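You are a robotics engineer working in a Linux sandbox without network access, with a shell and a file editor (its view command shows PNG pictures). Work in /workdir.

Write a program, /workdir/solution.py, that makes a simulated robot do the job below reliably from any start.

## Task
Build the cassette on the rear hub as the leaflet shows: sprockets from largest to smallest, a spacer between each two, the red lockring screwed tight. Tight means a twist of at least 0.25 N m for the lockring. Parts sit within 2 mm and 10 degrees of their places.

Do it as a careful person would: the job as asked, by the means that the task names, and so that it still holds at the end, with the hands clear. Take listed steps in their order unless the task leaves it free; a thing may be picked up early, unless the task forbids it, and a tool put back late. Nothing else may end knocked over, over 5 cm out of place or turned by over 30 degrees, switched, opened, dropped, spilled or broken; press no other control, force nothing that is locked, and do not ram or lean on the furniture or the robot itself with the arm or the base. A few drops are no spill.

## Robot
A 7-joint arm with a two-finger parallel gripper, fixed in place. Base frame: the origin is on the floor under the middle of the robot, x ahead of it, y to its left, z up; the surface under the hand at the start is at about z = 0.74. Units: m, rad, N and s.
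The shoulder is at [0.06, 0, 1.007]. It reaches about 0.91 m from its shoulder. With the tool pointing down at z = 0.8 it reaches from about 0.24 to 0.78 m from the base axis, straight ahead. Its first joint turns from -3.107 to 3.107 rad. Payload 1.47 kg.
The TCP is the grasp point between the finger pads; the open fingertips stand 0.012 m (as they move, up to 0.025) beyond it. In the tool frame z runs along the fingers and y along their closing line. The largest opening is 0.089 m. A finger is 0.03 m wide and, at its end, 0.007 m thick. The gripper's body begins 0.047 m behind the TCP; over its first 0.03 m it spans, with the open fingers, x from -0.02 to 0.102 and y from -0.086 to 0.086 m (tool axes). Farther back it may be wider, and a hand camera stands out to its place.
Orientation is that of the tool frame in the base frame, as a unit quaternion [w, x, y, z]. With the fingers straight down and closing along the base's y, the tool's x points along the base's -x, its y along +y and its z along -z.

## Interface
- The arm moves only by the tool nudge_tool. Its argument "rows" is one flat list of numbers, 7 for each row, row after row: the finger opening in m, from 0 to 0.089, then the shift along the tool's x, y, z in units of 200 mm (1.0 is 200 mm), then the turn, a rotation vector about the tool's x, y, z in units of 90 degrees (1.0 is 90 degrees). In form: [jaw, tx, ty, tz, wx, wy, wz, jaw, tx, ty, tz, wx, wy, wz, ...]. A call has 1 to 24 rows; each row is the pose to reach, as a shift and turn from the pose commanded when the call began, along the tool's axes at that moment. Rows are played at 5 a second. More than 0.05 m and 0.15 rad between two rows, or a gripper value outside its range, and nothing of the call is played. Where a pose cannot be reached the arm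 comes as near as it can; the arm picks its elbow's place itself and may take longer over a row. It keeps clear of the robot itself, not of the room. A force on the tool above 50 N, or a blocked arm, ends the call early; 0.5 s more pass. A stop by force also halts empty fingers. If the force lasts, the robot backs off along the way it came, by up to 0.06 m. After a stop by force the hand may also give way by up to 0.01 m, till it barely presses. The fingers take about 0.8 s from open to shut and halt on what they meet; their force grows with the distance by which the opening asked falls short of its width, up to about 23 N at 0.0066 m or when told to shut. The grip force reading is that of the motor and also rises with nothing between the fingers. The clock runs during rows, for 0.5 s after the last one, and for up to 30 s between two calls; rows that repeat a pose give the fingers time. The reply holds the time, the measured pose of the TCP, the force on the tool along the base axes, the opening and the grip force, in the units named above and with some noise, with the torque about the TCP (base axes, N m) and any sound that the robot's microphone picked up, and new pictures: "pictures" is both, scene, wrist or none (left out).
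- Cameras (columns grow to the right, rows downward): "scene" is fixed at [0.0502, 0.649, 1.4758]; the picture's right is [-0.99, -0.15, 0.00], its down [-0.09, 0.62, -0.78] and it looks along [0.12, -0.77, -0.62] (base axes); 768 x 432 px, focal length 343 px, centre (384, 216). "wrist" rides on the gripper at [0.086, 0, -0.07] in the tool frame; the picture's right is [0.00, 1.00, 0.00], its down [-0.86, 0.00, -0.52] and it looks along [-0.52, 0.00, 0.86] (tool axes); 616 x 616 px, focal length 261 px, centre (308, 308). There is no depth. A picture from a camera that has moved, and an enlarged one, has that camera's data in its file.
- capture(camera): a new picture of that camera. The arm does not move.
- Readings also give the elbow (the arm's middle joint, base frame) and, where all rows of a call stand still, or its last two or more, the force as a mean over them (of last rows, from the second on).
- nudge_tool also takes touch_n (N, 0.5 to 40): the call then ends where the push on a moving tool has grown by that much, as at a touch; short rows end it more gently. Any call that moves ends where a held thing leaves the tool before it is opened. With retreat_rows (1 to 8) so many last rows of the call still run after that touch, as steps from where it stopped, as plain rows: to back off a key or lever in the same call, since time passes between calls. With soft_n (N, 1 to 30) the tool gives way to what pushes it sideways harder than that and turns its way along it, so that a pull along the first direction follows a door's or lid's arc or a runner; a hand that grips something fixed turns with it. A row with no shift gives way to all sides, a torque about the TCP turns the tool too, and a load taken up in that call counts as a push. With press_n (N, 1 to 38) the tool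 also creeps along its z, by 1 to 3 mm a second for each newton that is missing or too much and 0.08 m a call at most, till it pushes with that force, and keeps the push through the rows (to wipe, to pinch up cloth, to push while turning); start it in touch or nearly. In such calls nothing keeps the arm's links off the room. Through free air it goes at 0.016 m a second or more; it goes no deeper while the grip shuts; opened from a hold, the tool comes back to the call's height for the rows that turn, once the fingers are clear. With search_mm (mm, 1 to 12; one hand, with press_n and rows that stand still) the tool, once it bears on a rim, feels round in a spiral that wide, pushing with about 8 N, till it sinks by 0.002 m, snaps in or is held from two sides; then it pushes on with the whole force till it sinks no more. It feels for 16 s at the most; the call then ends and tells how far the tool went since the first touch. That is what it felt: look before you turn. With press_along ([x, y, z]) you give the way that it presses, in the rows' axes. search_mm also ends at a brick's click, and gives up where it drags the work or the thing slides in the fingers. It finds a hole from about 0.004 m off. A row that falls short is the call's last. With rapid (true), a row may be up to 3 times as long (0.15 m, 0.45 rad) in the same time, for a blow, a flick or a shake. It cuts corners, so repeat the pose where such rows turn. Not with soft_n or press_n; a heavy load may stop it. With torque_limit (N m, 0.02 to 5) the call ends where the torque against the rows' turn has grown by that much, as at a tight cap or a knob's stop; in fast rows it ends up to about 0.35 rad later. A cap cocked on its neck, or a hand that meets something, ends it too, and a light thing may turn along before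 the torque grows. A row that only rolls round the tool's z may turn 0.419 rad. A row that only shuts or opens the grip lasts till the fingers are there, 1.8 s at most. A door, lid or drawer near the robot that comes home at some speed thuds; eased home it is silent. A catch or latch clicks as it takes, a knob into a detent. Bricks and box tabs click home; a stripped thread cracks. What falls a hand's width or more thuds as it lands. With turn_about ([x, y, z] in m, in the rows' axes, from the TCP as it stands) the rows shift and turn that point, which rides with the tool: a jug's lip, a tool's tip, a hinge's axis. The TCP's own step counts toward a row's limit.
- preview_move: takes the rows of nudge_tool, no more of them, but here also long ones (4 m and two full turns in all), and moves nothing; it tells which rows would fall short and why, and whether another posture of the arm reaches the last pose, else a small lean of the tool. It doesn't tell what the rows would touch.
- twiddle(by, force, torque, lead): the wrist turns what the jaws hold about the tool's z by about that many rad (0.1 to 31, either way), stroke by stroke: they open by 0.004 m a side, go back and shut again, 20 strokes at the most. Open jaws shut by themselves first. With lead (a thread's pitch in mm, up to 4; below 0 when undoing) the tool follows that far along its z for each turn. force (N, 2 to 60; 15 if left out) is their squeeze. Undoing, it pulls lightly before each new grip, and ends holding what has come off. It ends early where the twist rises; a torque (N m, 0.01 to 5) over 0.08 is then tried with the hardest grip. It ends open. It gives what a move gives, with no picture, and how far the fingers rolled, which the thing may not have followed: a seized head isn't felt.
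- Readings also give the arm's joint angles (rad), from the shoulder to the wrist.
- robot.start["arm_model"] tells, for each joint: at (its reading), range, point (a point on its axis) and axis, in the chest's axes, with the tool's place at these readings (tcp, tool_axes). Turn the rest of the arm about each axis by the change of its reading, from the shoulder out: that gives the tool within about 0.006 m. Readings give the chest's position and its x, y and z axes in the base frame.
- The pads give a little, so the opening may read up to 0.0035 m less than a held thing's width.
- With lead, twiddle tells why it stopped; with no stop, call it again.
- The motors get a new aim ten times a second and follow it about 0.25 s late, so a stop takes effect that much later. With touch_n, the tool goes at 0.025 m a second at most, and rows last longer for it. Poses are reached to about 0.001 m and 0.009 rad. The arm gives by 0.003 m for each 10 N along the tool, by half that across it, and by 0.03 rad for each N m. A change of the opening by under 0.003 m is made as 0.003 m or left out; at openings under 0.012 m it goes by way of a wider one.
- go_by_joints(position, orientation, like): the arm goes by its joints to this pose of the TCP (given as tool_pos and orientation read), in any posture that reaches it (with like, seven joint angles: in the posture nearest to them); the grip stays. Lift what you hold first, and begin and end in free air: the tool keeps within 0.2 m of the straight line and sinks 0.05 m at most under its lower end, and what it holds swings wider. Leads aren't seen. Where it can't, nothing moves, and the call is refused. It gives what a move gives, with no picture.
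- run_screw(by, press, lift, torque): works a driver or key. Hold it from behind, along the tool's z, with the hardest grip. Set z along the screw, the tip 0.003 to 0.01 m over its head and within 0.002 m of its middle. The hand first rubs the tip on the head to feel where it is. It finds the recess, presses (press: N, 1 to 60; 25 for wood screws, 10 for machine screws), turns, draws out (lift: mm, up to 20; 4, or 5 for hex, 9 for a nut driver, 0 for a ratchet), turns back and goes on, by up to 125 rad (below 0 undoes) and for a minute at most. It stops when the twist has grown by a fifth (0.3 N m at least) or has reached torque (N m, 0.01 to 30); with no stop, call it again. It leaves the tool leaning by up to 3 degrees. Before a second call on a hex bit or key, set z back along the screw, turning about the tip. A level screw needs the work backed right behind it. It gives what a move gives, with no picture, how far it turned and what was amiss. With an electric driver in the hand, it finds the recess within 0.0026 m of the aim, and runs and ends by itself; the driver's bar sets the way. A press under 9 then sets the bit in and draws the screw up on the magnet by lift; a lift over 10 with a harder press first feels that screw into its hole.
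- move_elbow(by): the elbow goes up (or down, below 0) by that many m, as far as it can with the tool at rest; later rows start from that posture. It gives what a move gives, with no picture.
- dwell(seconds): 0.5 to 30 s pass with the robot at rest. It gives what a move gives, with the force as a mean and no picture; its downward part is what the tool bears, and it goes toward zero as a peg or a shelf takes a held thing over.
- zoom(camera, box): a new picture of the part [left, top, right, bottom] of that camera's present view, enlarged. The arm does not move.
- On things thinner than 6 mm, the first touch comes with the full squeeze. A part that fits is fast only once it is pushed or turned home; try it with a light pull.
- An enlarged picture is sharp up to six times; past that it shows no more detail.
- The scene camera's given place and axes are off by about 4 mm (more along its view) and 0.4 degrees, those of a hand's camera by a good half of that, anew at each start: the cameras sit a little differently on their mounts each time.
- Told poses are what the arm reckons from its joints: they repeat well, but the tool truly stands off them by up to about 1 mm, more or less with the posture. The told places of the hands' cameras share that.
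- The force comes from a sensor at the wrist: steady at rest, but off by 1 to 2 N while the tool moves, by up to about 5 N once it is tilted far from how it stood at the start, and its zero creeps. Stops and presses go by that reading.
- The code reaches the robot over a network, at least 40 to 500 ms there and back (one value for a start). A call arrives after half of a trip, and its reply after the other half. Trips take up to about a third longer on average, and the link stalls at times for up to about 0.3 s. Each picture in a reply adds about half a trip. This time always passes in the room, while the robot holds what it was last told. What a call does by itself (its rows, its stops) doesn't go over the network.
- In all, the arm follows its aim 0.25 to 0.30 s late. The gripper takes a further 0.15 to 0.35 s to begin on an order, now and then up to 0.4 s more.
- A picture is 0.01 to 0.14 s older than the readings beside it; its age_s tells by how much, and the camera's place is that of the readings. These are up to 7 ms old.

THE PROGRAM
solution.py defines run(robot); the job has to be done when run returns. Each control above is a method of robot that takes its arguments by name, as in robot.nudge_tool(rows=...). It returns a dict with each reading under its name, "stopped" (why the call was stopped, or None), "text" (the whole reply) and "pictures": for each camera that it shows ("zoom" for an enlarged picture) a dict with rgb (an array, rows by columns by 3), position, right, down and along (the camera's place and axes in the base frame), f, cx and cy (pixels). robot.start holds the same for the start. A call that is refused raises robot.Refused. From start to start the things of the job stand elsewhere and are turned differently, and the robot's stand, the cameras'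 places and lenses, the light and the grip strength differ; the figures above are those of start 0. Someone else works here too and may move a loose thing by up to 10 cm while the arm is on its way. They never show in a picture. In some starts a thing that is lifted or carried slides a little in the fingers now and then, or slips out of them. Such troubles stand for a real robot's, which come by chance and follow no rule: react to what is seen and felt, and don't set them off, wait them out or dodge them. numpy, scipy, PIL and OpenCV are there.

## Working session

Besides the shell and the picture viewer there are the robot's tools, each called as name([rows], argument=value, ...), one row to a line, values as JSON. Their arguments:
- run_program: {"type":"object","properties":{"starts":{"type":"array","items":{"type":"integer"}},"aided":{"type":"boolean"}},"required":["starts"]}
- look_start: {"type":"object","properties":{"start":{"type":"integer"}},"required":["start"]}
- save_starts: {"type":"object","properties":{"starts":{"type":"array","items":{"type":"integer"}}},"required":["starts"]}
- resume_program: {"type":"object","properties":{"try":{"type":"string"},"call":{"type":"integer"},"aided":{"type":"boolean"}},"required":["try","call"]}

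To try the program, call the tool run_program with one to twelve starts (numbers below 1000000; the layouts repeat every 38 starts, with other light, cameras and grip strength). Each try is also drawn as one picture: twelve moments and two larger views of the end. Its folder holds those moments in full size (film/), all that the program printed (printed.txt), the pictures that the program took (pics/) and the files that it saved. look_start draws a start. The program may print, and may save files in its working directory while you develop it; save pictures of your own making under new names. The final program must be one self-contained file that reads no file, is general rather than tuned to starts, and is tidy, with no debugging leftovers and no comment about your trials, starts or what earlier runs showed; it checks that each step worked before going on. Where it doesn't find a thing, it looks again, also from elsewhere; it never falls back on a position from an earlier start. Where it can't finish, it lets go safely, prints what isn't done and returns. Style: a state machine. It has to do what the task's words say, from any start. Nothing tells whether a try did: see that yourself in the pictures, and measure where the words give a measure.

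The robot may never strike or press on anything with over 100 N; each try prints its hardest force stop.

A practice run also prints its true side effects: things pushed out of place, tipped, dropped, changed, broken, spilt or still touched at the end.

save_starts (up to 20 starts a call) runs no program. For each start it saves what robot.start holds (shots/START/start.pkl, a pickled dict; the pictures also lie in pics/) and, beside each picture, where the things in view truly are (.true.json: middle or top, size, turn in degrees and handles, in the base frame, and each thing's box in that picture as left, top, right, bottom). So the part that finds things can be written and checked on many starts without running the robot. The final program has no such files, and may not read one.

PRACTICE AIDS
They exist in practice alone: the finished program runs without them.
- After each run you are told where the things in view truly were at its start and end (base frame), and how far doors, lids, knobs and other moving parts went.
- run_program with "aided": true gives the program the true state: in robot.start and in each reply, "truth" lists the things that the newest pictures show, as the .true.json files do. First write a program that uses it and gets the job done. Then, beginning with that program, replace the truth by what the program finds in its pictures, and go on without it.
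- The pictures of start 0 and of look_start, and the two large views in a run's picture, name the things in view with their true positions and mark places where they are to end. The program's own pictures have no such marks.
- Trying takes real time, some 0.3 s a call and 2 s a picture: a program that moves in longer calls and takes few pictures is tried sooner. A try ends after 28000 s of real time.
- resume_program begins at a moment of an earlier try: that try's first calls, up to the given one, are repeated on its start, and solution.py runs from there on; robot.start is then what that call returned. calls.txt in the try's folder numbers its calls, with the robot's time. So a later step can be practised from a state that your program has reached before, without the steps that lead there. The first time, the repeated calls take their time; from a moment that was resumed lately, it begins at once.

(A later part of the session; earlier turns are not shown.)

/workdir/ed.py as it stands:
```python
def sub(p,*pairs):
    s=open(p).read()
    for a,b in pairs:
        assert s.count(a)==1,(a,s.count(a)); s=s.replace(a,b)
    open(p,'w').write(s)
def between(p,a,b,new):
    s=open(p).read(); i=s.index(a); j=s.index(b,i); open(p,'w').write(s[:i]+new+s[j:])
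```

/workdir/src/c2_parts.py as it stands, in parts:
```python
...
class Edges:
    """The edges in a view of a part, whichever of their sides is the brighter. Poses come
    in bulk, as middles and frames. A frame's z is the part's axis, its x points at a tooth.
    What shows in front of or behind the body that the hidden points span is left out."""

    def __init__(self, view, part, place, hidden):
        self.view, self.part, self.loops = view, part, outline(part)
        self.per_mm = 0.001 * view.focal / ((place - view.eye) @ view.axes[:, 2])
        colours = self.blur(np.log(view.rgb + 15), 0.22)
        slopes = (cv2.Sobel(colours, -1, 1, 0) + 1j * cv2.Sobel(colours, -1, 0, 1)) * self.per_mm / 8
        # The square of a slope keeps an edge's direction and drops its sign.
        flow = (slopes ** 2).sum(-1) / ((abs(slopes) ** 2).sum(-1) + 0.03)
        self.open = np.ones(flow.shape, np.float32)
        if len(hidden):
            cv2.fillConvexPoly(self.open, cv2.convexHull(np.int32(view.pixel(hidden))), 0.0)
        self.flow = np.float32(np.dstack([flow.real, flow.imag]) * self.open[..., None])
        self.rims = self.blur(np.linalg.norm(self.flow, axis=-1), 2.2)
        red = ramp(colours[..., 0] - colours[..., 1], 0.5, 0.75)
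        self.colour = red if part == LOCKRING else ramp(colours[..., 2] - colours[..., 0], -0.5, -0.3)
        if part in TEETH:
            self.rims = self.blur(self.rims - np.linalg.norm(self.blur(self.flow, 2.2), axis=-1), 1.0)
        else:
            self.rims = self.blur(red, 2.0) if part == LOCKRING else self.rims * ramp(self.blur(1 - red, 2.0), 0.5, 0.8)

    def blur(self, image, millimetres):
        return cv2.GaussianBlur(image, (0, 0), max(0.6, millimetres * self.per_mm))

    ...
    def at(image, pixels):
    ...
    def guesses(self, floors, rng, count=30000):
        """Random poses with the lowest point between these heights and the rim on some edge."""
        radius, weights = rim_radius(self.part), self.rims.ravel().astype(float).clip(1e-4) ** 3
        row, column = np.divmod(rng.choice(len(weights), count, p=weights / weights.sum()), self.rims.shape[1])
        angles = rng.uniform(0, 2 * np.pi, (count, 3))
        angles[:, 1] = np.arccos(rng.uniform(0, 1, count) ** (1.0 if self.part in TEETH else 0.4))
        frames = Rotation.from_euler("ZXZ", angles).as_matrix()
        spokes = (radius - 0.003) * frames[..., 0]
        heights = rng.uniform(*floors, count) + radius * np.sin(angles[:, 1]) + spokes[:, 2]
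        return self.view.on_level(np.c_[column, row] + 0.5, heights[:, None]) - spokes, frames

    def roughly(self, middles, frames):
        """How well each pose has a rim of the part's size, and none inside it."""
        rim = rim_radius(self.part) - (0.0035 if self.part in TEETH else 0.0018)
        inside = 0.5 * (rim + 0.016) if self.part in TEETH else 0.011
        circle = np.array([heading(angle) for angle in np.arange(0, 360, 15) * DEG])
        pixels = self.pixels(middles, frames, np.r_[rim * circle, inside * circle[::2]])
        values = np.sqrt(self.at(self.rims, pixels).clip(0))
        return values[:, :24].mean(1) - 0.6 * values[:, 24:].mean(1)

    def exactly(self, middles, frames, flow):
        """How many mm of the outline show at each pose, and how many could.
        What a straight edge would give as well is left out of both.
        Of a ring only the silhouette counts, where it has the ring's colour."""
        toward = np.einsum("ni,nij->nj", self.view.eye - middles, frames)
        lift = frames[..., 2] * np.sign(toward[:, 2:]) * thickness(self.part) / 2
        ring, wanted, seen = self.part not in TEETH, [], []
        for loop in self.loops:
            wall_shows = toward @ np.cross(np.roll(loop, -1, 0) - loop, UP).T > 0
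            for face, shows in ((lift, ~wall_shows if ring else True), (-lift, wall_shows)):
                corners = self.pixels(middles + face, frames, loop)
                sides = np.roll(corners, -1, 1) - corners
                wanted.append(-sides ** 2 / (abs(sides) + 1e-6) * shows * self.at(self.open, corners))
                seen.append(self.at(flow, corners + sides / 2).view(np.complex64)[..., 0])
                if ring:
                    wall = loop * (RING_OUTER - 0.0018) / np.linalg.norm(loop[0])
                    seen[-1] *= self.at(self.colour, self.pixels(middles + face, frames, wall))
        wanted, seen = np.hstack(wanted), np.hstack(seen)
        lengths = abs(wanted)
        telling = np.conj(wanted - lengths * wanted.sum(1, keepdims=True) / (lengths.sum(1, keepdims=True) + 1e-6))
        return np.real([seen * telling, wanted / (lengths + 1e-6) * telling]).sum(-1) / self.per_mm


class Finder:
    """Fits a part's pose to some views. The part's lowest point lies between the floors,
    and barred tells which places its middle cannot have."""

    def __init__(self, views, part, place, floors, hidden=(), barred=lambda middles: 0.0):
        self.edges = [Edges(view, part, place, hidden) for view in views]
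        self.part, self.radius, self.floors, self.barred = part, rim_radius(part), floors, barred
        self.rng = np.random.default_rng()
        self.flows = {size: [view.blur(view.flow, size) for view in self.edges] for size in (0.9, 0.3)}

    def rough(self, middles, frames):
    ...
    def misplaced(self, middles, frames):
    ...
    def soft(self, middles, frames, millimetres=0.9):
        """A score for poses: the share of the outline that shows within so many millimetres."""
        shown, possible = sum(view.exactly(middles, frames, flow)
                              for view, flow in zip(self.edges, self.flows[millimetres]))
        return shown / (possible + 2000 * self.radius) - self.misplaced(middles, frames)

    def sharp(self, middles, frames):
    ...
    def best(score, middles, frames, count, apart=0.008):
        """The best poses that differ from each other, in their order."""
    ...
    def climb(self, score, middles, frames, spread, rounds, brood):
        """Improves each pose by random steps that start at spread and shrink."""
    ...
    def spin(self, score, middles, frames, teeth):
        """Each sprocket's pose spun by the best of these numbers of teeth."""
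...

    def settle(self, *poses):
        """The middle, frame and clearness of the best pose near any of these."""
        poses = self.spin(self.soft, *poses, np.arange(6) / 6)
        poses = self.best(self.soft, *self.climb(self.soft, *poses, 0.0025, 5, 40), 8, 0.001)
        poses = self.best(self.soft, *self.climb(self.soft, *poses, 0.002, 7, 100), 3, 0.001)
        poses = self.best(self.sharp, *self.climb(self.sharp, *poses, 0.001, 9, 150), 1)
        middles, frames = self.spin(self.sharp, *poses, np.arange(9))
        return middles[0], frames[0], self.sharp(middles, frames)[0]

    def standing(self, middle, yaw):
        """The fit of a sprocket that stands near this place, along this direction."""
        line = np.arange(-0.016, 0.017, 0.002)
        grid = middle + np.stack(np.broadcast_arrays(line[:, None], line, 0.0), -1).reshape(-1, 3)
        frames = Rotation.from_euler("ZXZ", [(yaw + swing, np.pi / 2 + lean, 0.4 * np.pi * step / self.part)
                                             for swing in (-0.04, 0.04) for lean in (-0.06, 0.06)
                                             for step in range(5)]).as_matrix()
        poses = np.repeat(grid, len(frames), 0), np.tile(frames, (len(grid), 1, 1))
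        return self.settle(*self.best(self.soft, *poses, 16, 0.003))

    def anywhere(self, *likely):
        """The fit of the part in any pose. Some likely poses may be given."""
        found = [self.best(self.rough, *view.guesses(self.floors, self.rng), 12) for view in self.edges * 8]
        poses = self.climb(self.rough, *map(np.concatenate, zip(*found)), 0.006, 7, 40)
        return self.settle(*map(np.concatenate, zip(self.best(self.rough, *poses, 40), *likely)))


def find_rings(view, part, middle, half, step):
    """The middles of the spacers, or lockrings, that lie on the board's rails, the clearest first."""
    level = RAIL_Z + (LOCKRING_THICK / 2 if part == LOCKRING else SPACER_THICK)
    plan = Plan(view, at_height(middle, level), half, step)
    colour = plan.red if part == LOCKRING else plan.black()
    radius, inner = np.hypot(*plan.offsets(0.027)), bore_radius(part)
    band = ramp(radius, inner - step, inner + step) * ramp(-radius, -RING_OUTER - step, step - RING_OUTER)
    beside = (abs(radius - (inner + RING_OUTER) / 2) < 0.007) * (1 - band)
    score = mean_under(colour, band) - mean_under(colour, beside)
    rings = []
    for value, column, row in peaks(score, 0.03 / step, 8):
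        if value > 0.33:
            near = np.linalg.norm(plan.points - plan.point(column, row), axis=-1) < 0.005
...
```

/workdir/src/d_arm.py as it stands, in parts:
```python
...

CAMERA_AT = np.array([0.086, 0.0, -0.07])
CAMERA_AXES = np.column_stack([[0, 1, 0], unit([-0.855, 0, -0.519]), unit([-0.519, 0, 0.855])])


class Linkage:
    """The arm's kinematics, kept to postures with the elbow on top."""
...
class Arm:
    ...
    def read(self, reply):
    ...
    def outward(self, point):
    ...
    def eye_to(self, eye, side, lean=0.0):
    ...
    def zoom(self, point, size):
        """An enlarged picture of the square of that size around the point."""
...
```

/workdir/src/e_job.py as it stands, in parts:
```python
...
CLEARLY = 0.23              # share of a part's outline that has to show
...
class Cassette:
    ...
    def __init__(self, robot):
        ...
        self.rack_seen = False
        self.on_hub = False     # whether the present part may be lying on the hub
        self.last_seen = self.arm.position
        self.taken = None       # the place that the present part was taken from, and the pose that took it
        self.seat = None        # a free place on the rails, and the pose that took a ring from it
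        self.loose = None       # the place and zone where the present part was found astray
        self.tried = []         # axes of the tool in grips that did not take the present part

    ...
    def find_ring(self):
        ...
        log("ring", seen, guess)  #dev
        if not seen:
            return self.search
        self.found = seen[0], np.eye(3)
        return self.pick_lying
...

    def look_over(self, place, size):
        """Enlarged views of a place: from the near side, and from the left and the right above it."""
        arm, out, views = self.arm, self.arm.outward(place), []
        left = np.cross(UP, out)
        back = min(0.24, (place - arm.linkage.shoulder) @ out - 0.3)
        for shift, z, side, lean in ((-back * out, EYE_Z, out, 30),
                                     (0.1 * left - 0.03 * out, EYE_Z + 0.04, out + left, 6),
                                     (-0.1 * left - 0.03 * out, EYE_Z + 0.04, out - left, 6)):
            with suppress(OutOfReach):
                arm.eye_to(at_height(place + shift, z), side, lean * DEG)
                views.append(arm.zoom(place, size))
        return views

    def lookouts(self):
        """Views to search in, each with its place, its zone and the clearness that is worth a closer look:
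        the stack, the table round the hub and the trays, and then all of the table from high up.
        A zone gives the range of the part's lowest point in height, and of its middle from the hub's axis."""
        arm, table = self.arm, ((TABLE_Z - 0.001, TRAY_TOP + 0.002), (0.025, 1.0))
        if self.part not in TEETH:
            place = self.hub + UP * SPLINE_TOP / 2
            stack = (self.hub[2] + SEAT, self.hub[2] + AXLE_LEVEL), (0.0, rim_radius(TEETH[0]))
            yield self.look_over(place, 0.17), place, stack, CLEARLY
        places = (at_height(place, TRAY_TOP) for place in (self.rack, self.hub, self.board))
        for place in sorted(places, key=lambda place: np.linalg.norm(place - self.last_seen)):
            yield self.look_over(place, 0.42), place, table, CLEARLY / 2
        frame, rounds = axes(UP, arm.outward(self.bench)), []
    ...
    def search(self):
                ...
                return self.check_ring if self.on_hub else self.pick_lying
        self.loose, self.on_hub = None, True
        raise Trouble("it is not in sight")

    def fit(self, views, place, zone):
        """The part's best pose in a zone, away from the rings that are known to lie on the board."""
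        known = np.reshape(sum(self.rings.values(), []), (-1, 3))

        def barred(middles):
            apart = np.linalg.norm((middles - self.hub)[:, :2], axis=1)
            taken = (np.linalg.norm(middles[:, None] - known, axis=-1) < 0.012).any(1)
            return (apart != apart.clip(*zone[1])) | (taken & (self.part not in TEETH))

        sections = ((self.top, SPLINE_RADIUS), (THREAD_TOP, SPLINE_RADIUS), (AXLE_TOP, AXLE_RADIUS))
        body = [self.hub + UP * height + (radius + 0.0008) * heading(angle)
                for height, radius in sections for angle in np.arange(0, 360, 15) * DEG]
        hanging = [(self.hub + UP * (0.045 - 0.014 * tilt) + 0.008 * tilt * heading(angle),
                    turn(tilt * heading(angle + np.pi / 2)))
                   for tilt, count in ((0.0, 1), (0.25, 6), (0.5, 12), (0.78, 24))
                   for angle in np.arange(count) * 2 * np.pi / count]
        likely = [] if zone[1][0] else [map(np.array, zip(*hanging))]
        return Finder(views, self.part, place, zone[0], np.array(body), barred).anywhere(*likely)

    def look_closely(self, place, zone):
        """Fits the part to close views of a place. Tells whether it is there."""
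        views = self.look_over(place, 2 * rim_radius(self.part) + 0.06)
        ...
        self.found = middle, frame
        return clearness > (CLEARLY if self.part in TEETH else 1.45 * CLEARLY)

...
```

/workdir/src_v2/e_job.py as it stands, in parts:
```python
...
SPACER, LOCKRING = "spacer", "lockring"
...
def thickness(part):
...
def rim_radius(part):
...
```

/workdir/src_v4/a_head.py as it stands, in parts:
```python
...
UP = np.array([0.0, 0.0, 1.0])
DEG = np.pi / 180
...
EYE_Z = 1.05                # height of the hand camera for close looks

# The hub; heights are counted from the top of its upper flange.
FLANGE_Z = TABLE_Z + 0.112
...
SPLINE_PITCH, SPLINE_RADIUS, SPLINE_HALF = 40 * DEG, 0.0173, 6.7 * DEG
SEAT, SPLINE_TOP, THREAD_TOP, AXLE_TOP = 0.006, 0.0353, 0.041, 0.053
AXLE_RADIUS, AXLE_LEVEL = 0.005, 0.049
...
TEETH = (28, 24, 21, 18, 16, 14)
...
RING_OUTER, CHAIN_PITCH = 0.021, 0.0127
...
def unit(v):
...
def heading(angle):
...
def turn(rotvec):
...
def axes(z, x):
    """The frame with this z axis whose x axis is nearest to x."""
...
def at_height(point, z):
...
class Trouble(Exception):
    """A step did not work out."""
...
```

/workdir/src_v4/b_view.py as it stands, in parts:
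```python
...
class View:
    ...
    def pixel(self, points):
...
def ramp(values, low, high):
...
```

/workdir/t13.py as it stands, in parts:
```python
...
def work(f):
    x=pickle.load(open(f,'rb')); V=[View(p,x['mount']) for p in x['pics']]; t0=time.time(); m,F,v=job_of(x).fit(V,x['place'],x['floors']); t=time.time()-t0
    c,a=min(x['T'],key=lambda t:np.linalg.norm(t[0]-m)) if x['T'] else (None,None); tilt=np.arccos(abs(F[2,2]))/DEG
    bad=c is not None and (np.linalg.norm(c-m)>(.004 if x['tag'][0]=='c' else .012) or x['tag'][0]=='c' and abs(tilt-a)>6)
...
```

View /workdir/v/m.png

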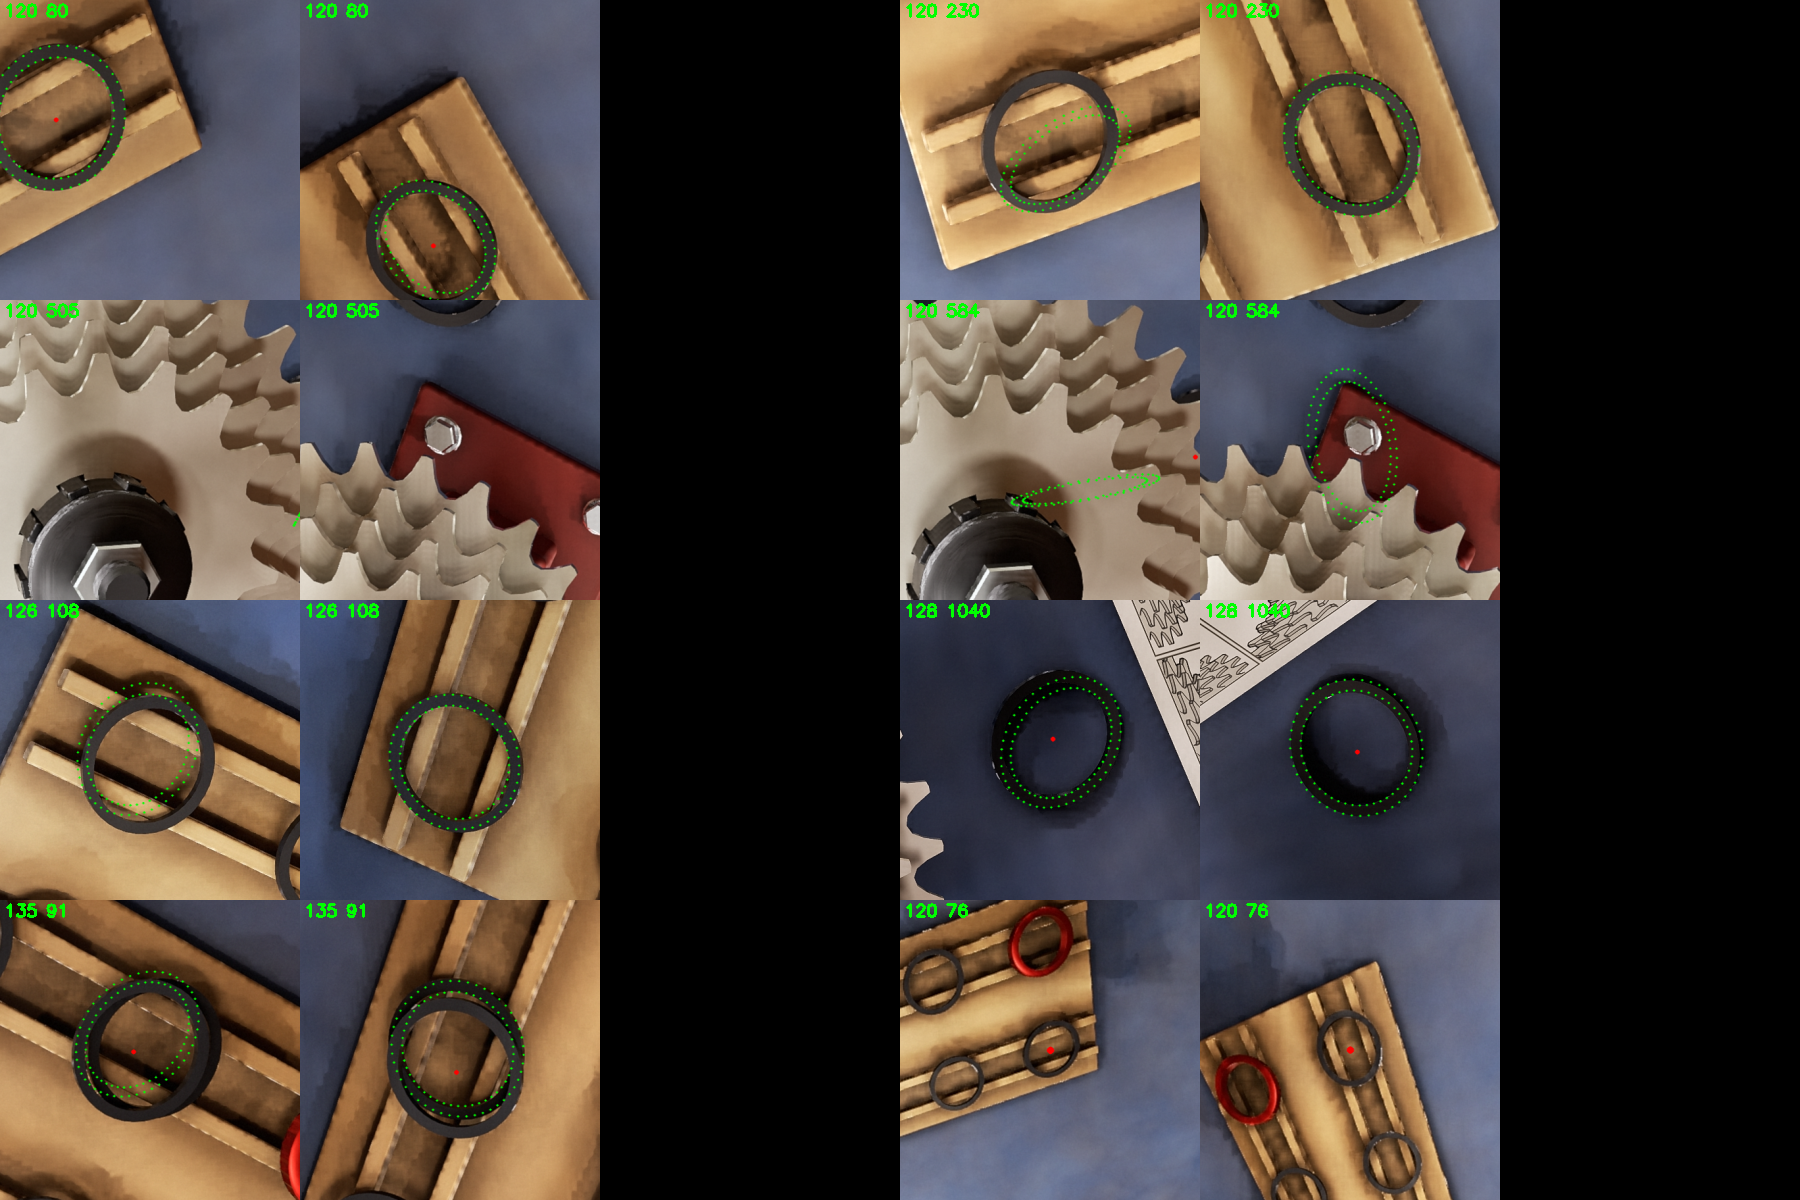

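```bash
cd /workdir; python3 - <<'EOF'
from ed import *
p='src/c2_parts.py'
between(p,"        self.rims = self.blur(np.linalg.norm(self.flow","    def blur(self",'''        self.trend, busy = self.blur(self.flow, 2.2), self.blur(np.linalg.norm(self.flow, axis=-1), 2.2)
        if part in TEETH:
            self.rims = self.blur(busy - np.linalg.norm(self.trend, axis=-1), 1.0)
        else:
            self.colour = (ramp(colours[..., 0] - colours[..., 1], 0.5, 0.75) if part == LOCKRING
                           else ramp(colours[..., 2] - colours[..., 0], -0.5, -0.3))
            self.trend *= ramp(self.blur(self.colour, 1.5), 0.1, 0.5)[..., None]
            self.rims = np.linalg.norm(self.trend, axis=-1)

''')
sub(p,("""        angles[:, 1] = np.arccos(rng.uniform(0, 1, count) ** (1.0 if self.part in TEETH else 0.4))
""","""        angles[:, 1] = np.arccos(rng.uniform(0, 1.0 if self.part in TEETH else 1.5, count).clip(0, 1))
"""))
between(p,"    def roughly(self","    def exactly(",'''    def roughly(self, middles, frames):
        """How well each pose has a toothed rim with none inside it, or a ring's curve."""
        rim = rim_radius(self.part) - (0.0035 if self.part in TEETH else 0.0018)
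        circle = np.array([heading(angle) for angle in np.arange(0, 360, 15) * DEG])
        if self.part not in TEETH:
            shown, possible = self.match(*self.along(self.pixels(middles, frames, rim * circle), self.trend))
            return shown / (possible + 40)
        pixels = self.pixels(middles, frames, np.r_[rim * circle, 0.5 * (rim + 0.016) * circle[::2]])
        values = np.sqrt(self.at(self.rims, pixels).clip(0))
        return values[:, :24].mean(1) - 0.6 * values[:, 24:].mean(1)

    def along(self, corners, flow):
        """The flow that the sides of a loop should have, times their lengths, and the flow they have."""
        sides = np.roll(corners, -1, 1) - corners
        return (-sides ** 2 / (abs(sides) + 1e-6) * self.at(self.open, corners),
                self.at(flow, corners + sides / 2).view(np.complex64)[..., 0])

    def match(self, wanted, seen):
        """How many mm of edge show, and how many could. What a straight edge would give is left out."""
        lengths = abs(wanted)
        mean = wanted.sum(1, keepdims=True) / (lengths.sum(1, keepdims=True) + 1e-6)
        telling = np.conj(wanted - lengths * mean)
        return np.real([seen * telling, wanted / (lengths + 1e-6) * telling]).sum(-1) / self.per_mm

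''')
between(p,"    def exactly(self","class Finder",'''    def exactly(self, middles, frames, flow):
        """The match of the outline at each pose. Of a ring only the silhouette counts,
        where it has the ring's colour."""
        toward = np.einsum("ni,nij->nj", self.view.eye - middles, frames)
        lift = frames[..., 2] * np.sign(toward[:, 2:]) * thickness(self.part) / 2
        ring, stretches = self.part not in TEETH, []
        for loop in self.loops:
            wall_shows = toward @ np.cross(np.roll(loop, -1, 0) - loop, UP).T > 0
            for face, shows in ((lift, ~wall_shows if ring else True), (-lift, wall_shows)):
                wanted, seen = self.along(self.pixels(middles + face, frames, loop), flow)
                if ring:
                    wall = loop * (RING_OUTER - 0.0018) / np.linalg.norm(loop[0])
                    seen *= self.at(self.colour, self.pixels(middles + face, frames, wall))
                stretches.append((wanted * shows, seen))
        return self.match(*map(np.hstack, zip(*stretches)))


''')
sub(p,('''    """Fits a part's pose to some views. The part's lowest point lies between the floors,
    and barred tells which places its middle cannot have."""''','''    """Fits a part's pose to some views. The part's lowest point lies between the floors,
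    and barred tells which places its middle cannot have."""'''))
p='src/e_job.py'
between(p,"    def fit(self, views, place, zone):","    def look_closely",'''    def fit(self, views, place, zone):
        """The part's best pose in a zone. On the hub a ring is likely to hang from the axle."""
        def barred(middles):
            apart = np.linalg.norm((middles - self.hub)[:, :2], axis=1)
            return apart != apart.clip(*zone[1])

        sections = [(self.top, SPLINE_RADIUS), (THREAD_TOP, SPLINE_RADIUS), (AXLE_TOP, AXLE_RADIUS)]
        likely = []
        if zone[0][0] > self.hub[2]:
            hanging = [(self.hub + UP * (0.045 - 0.014 * tilt) + 0.008 * tilt * heading(angle),
                        turn(tilt * heading(angle + np.pi / 2)))
                       for tilt, count in ((0.0, 1), (0.25, 6), (0.5, 12), (0.78, 24))
                       for angle in np.arange(count) * 2 * np.pi / count]
            likely.append(map(np.array, zip(*hanging)))
        elif self.done:
            sections.append((SEAT, rim_radius(TEETH[0])))
        body = [self.hub + UP * height + (radius + 0.0008) * heading(angle)
                for height, radius in sections for angle in np.arange(0, 360, 15) * DEG]
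        return Finder(views, self.part, place, zone[0], np.array(body), barred).anywhere(*likely)

''')
s=open('t13.py').read()
s=s.replace("    c,a=min(x['T']","    if x['floors'][1][0]: x['T']=x['T']+[(r,0) for r in x['rings'].get(x['part'],[]) if np.linalg.norm(r-x['place'])<(.25 if x['tag'][0]=='w' else .045)]\n    c,a=min(x['T']")
open('t13.py','w').write(s)
EOF
time python3 t13.py hub; time python3 t13.py table
```

```text
2/120 72 w s 1 0.25 none [ 58. -10.  63.]  6s
2/120 497 w s 7 0.26 none [ 55. -10.  68.]  6s
2/125 162 w s 3 0.27 none [53. -4. 68.]  6s
2/128 144 w s 3 0.30 none [42. 15. 70.]  13s
2/128 758 w s 7 0.30 none [41. 16. 70.]  13s
2/128 790 w s 7 0.30 none [42. 15. 70.]  12s
2/128 938 w s 9 0.28 none [53. 10. 56.]  12s
2/128 1005 w s 9 0.28 none [44. 15. 66.]  12s
2/128 1062 w s 9 0.28 none [55. 16. 60.]  12s
2/135 518 w s 5 0.65 none [-5. -4. 35.]  12s
2/126 241 w s 1 0.45 rel [-11.  16.  28.] err 18.9 tilt 65 (64) BAD 6s
pos 17 bad 1 good scores [0.48 0.54 0.56 0.6  0.61 0.64 0.68 0.68 0.69 0.69 0.7  0.71] neg top [0.65 0.3  0.3  0.3  0.28 0.28 0.28 0.27]
2/118 103 c s 1 0.63 rel [-177.  -84.  -94.] err 75.9 tilt 3 (0) BAD 5s
2/120 382 c s 5 0.69 rel [-104. -120.  -95.] err 4.6 tilt 1 (0) BAD 5s
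2/135 342 c s 5 0.26 none [ 12.  26. -99.]  12s
2/135 528 c s 5 0.54 none [  97.   53. -109.]  5s
2/135 535 c s 5 0.44 none [ 101.   55. -105.]  5s
2/135 542 c s 5 0.42 none [ 101.   57. -111.]  5s
2/135 554 c s 5 0.42 none [ 102.   52. -109.]  5s
2/135 561 c s 5 0.43 none [ 100.   52. -104.]  5s
2/118 326 w s 1 0.41 none [-351.  157. -102.]  10s
2/120 343 w s 5 0.35 none [  11.  -56. -103.]  5s
2/120 517 w s 7 0.32 none [  15.  -66. -110.]  5s
2/128 962 w s 9 0.42 none [-430. -140.  -96.]  9s
2/135 354 w s 5 0.40 none [ 33.  -5. -83.]  5s
2/135 524 w s 5 0.44 rel [  39. -133.  -94.] err 192.7 tilt 13 (0) BAD 9s
2/120 505 c s 7 0.54 rel [  48.  -86. -111.] err 22.3 tilt 37 (0) BAD 4s
2/126 108 c s 1 0.70 rel [ -24. -143.  -93.] err 5.5 tilt 1 (0) BAD 5s
2/128 1015 c s 9 0.50 rel [ 114.  -13. -110.] err 5.0 tilt 18 (0) BAD 5s
2/128 952 w s 9 0.48 rel [ 114.  -13. -110.] err 175.2 tilt 49 (0) BAD 9s
2/135 336 w s 5 0.46 rel [  39. -133.  -94.] err 368.5 tilt 90 (0) BAD 9s
pos 52 bad 8 good scores [0.43 0.44 0.48 0.5  0.51 0.52 0.52 0.52 0.53 0.53 0.53 0.53] neg top [0.54 0.44 0.43 0.42 0.42 0.42 0.41 0.4 ]
real	2m48.216s
user	5m16.434s
sys	0m13.024s

real	4m4.577s
user	7m45.389s
sys	0m16.975s
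```

View /workdir/v/m.png

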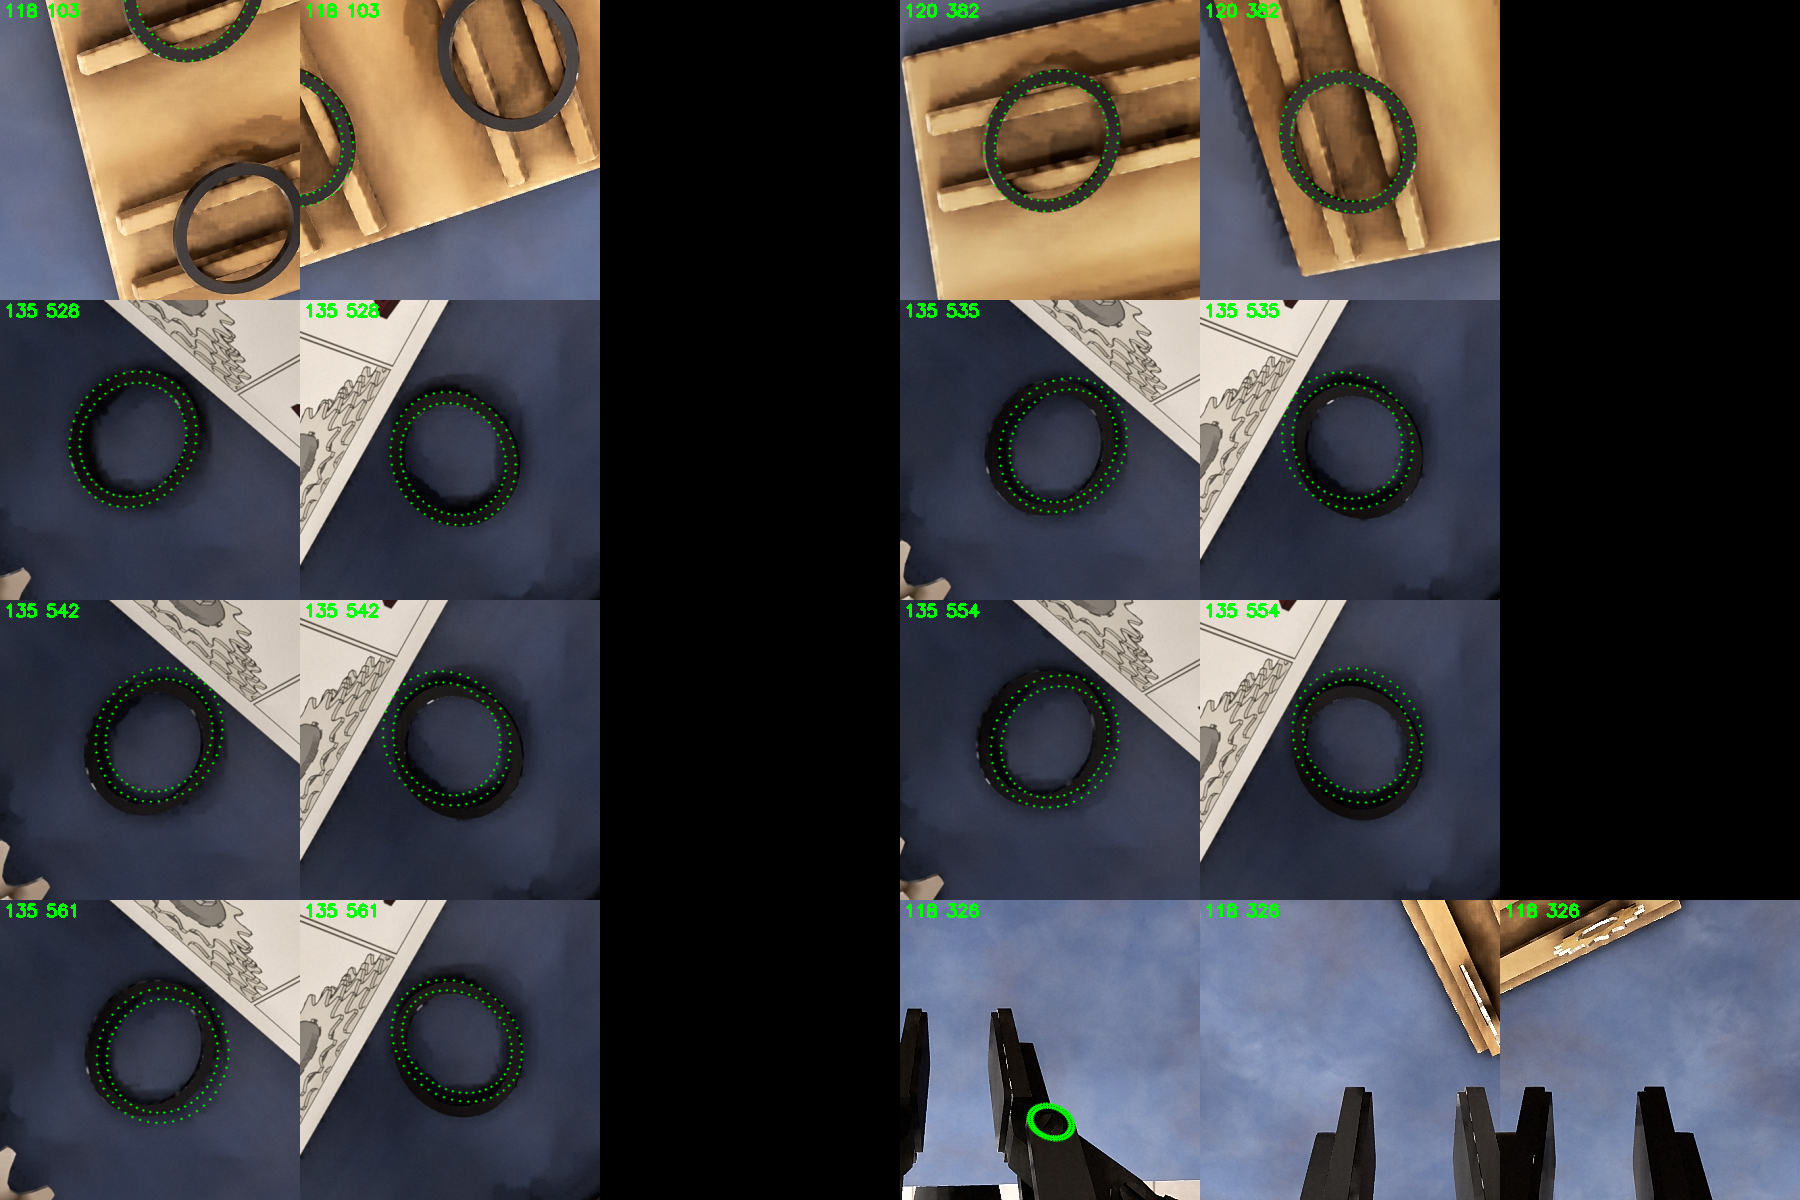

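```bash
cd /workdir; python3 rep2.py 052_start135 500 570 | cut -c1-200 | head -40
```

```text
gap13.0 gap2.5 [507]T! check_ring it is not in its place  
[510]== part s [512]!true [] [518]!glimpse s [.5279 .4519 .8751] .1418 [524]!glimpse s [.6035 .5534 .7493] .2793 [528]!close s [.6 .5558 .7438] 4.087 .5429 [528]T! pick_lying the hand cannot get at it
[529]== part s [531]!true [] [535]!close s [.6001 .5557 .7436] 2.7008 .5299 [535]T! pick_lying the hand cannot get at it  
[536]== part s [538]!true [] [542]!close s [.6012 .5533 .7501] 29.3232 .4696 grip [-.1081 .4534 -.8847] 13.4082 .0042 [545]T! pick_lying the hand met something  
[548]== part s [550]!true [] [554]!close s [.5999 .5558 .7438] .8047 .5436 [554]T! pick_lying the hand cannot get at it  
[555]== part s [557]!true [] [561]!close s [.6 .5556 .7433] .8655 .6038 [561]T! pick_lying the hand cannot get at it  [562]!true [] [562]!GIVEUP s
```

```bash
cd /workdir; python3 - <<'EOF'
from ed import *
sub('src/d_arm.py',('''CAMERA_AT = np.array([0.086, 0.0, -0.07])
CAMERA_AXES = np.column_stack([[0, 1, 0], unit([-0.855, 0, -0.519]), unit([-0.519, 0, 0.855])])


class Linkage''','''class Linkage'''))
sub('src/a_head.py',('''# The hub; heights''','''# The hand camera and the corners of the nearly shut fingers, in tool axes.
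CAMERA_AT = np.array([0.086, 0.0, -0.07])
CAMERA_AXES = np.array([[0.0, -0.855, -0.519], [1.0, 0.0, 0.0], [0.0, -0.519, 0.855]])
FINGERS = np.array([(x, side * y, z) for x in (-0.017, 0.017) for side in (-1, 1)
                    for y, z in ((0.023, 0.027), (0.055, -0.04))])

# The hub; heights'''))
p='src/c2_parts.py'
sub(p,('''    What shows in front of or behind the body that the hidden points span is left out."""''','''    The fingers, and the body that the hidden points span, are left out."""'''),
('''        if len(hidden):
            cv2.fillConvexPoly(self.open, cv2.convexHull(np.int32(view.pixel(hidden))), 0.0)
''','''        for body in (hidden, view.eye + (FINGERS - CAMERA_AT) @ CAMERA_AXES @ view.axes.T):
            if len(body):
                cv2.fillConvexPoly(self.open, cv2.convexHull(np.int32(view.pixel(body))), 0.0)
'''),
("return shown / (possible + 2000 * self.radius) - self.misplaced(middles, frames)","return shown / (possible + 100) - self.misplaced(middles, frames)"))
between(p,"    def settle(self","    def standing(",'''    def settle(self, *poses):
        """The three best poses near any of these."""
        poses = self.spin(self.soft, *poses, np.arange(6) / 6)
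        poses = self.best(self.soft, *self.climb(self.soft, *poses, 0.0025, 5, 40), 8, 0.001)
        return self.best(self.soft, *self.climb(self.soft, *poses, 0.002, 7, 100), 3, 0.001)

    def polish(self, *poses):
        """The middle, frame and clearness of the best pose very near any of these."""
        poses = self.best(self.sharp, *self.climb(self.sharp, *poses, 0.001, 9, 150), 1)
        middles, frames = self.spin(self.sharp, *poses, np.arange(9))
        return middles[0], frames[0], self.sharp(middles, frames)[0]

''')
sub(p,("        return self.settle(*self.best(self.soft, *poses, 16, 0.003))","        return self.polish(*self.settle(*self.best(self.soft, *poses, 16, 0.003)))"))
between(p,"    def anywhere(self","def find_rings",'''    def anywhere(self, *likely):
        """The fit of the part in any pose. Some likely poses may be given. A ring's shadow
        can draw the fit aside, so level poses round it are tried as well."""
        found = [self.best(self.rough, *view.guesses(self.floors, self.rng), 12) for view in self.edges * 8]
        poses = self.climb(self.rough, *joined(found), 0.006, 7, 40)
        poses = self.settle(*joined([self.best(self.rough, *poses, 40), *likely]))
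        if self.part not in TEETH:
            level = poses[0][0] + self.rng.normal(size=(6000, 3)) * 0.004, np.tile(np.eye(3), (6000, 1, 1))
            poses = joined([poses, self.best(self.sharp, *level, 3, 0.002)])
        return self.polish(*poses)


def joined(poses):
    """Several lots of middles and frames as one."""
    return [np.concatenate(lot) for lot in zip(*poses)]


''')
p='src/e_job.py'
between(p,"    def look_over(self","    def lookouts(",'''    def look_over(self, place, size):
        """Enlarged views of a place: from the near side, and from the left and the right above it.
        For a place on the table the camera keeps to the side that the stack does not hide."""
        arm, out, views = self.arm, self.arm.outward(place), []
        left, away = np.cross(UP, out), at_height(place - self.hub, 0.0)
        back = min(0.24, (place - arm.linkage.shoulder) @ out - 0.3)
        middle, apart = at_height(place, EYE_Z), np.linalg.norm(away)
        if place[2] > self.hub[2]:
            middle, back = middle + UP * 0.02, min(back, 0.14)
        elif apart > 0.02:
            middle += away / apart * max(0.0, 0.16 - apart)
        for shift, side, lean in ((-back * out, out, 30), (0.1 * left - 0.03 * out + 0.04 * UP, out + left, 6),
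                                  (-0.1 * left - 0.03 * out + 0.04 * UP, out - left, 6)):
            with suppress(OutOfReach):
                arm.eye_to(middle + shift, side, lean * DEG)
                views.append(arm.zoom(place, size))
        return views

''')
sub(p,('''        the stack, the table round the hub and the trays, and then all of the table from high up.
        A zone gives''','''        the stack, the table round the hub and the trays, and then all of the table from high up.
        The table is left for later while the board has a ring that will do.
        A zone gives'''),
('''            yield self.look_over(place, 0.17), place, stack, CLEARLY
''','''            yield self.look_over(place, 0.17), place, stack, CLEARLY
            if self.rings[self.part]:
                return
'''),
('''        self.loose, self.on_hub = None, True
        raise Trouble("it is not in sight")
''','''        self.loose, self.taken, self.on_hub = None, None, True
        if self.rings.get(self.part):
            return self.check_ring
        raise Trouble("it is not in sight")
'''),
('''        if not seen:
            return self.search
''','''        if not seen:
            return self.find_ring
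'''),
('''        self.on_hub = False
        raise Trouble("it is not in its place")
''','''        self.on_hub = False
        if top < low and not count and not self.taken:
            return self.find_ring
        self.loose = self.hub + UP * SPLINE_TOP, self.stack_zone()
        raise Trouble("it is not in its place")
'''),
('''            place = self.hub + UP * SPLINE_TOP / 2
            stack = (self.hub[2] + SEAT, self.hub[2] + AXLE_LEVEL), (0.0, rim_radius(TEETH[0]))
            yield self.look_over(place, 0.17), place, stack, CLEARLY
''','''            place = self.hub + UP * SPLINE_TOP / 2
            yield self.look_over(place, 0.17), place, self.stack_zone(), CLEARLY
'''),
('''    def lookouts(self):''','''    def stack_zone(self):
        """A zone gives the range of a part's lowest point in height, and of its middle from the hub's axis."""
        return (self.hub[2] + SEAT, self.hub[2] + AXLE_LEVEL), (0.0, rim_radius(TEETH[0]))

    def lookouts(self):'''),
('''        The table is left for later while the board has a ring that will do.
        A zone gives the range of the part's lowest point in height, and of its middle from the hub's axis."""''','''        The table is left for later while the board has a ring that will do."""'''))
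EOF
grep -n "CAMERA_AXES" src/*.py | head; time python3 t13.py hub; time python3 t13.py table
```

```text
src/a_head.py:25:CAMERA_AXES = np.array([[0.0, -0.855, -0.519], [1.0, 0.0, 0.0], [0.0, -0.519, 0.855]])
src/c2_parts.py:27:        for body in (hidden, view.eye + (FINGERS - CAMERA_AT) @ CAMERA_AXES @ view.axes.T):
src/d_arm.py:229:        local = CAMERA_AXES.T @ (self.axes.T @ (point - self.position) - CAMERA_AT)
2/135 518 w s 5 0.48 none [-5. -4. 35.]  11s
pos 17 bad 0 good scores [0.36 0.36 0.38 0.42 0.43 0.48 0.49 0.58 0.59 0.6  0.61 0.61] neg top [0.48 0.24 0.23 0.23 0.23 0.22 0.21 0.2 ]
2/118 103 c s 1 0.54 rel [-177.  -84.  -94.] err 75.9 tilt 3 (0) BAD 5s
2/120 382 c s 5 0.62 rel [-104. -120.  -95.] err 4.6 tilt 0 (0) BAD 5s
2/135 528 c s 5 0.49 none [  97.   53. -109.]  5s
2/135 535 c s 5 0.48 none [  97.   53. -109.]  5s
2/135 542 c s 5 0.52 none [  97.   53. -109.]  5s
2/135 554 c s 5 0.49 none [  97.   53. -109.]  5s
2/135 561 c s 5 0.54 none [  97.   53. -109.]  5s
2/120 343 w s 5 0.26 none [  13.  -62. -107.]  5s
2/135 354 w s 5 0.29 none [ 38.  -6. -88.]  6s
2/120 505 c s 7 0.39 rel [  48.  -86. -111.] err 21.7 tilt 7 (0) BAD 6s
2/126 108 c s 1 0.63 rel [ -24. -143.  -93.] err 5.4 tilt 0 (0) BAD 6s
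pos 52 bad 4 good scores [0.36 0.37 0.43 0.45 0.45 0.46 0.46 0.46 0.46 0.47 0.47 0.48] neg top [0.54 0.52 0.49 0.49 0.48 0.29 0.26 0.24]
real	2m43.917s
user	5m10.254s
sys	0m14.261s

real	4m25.109s
user	8m24.970s
sys	0m20.142s
```

```bash
cd /workdir; sed -i 's/else 1.45 \* CLEARLY)/else 1.3 * CLEARLY)/' src/e_job.py; python3 build.py dev
```

```text
dev 1598 lines
```

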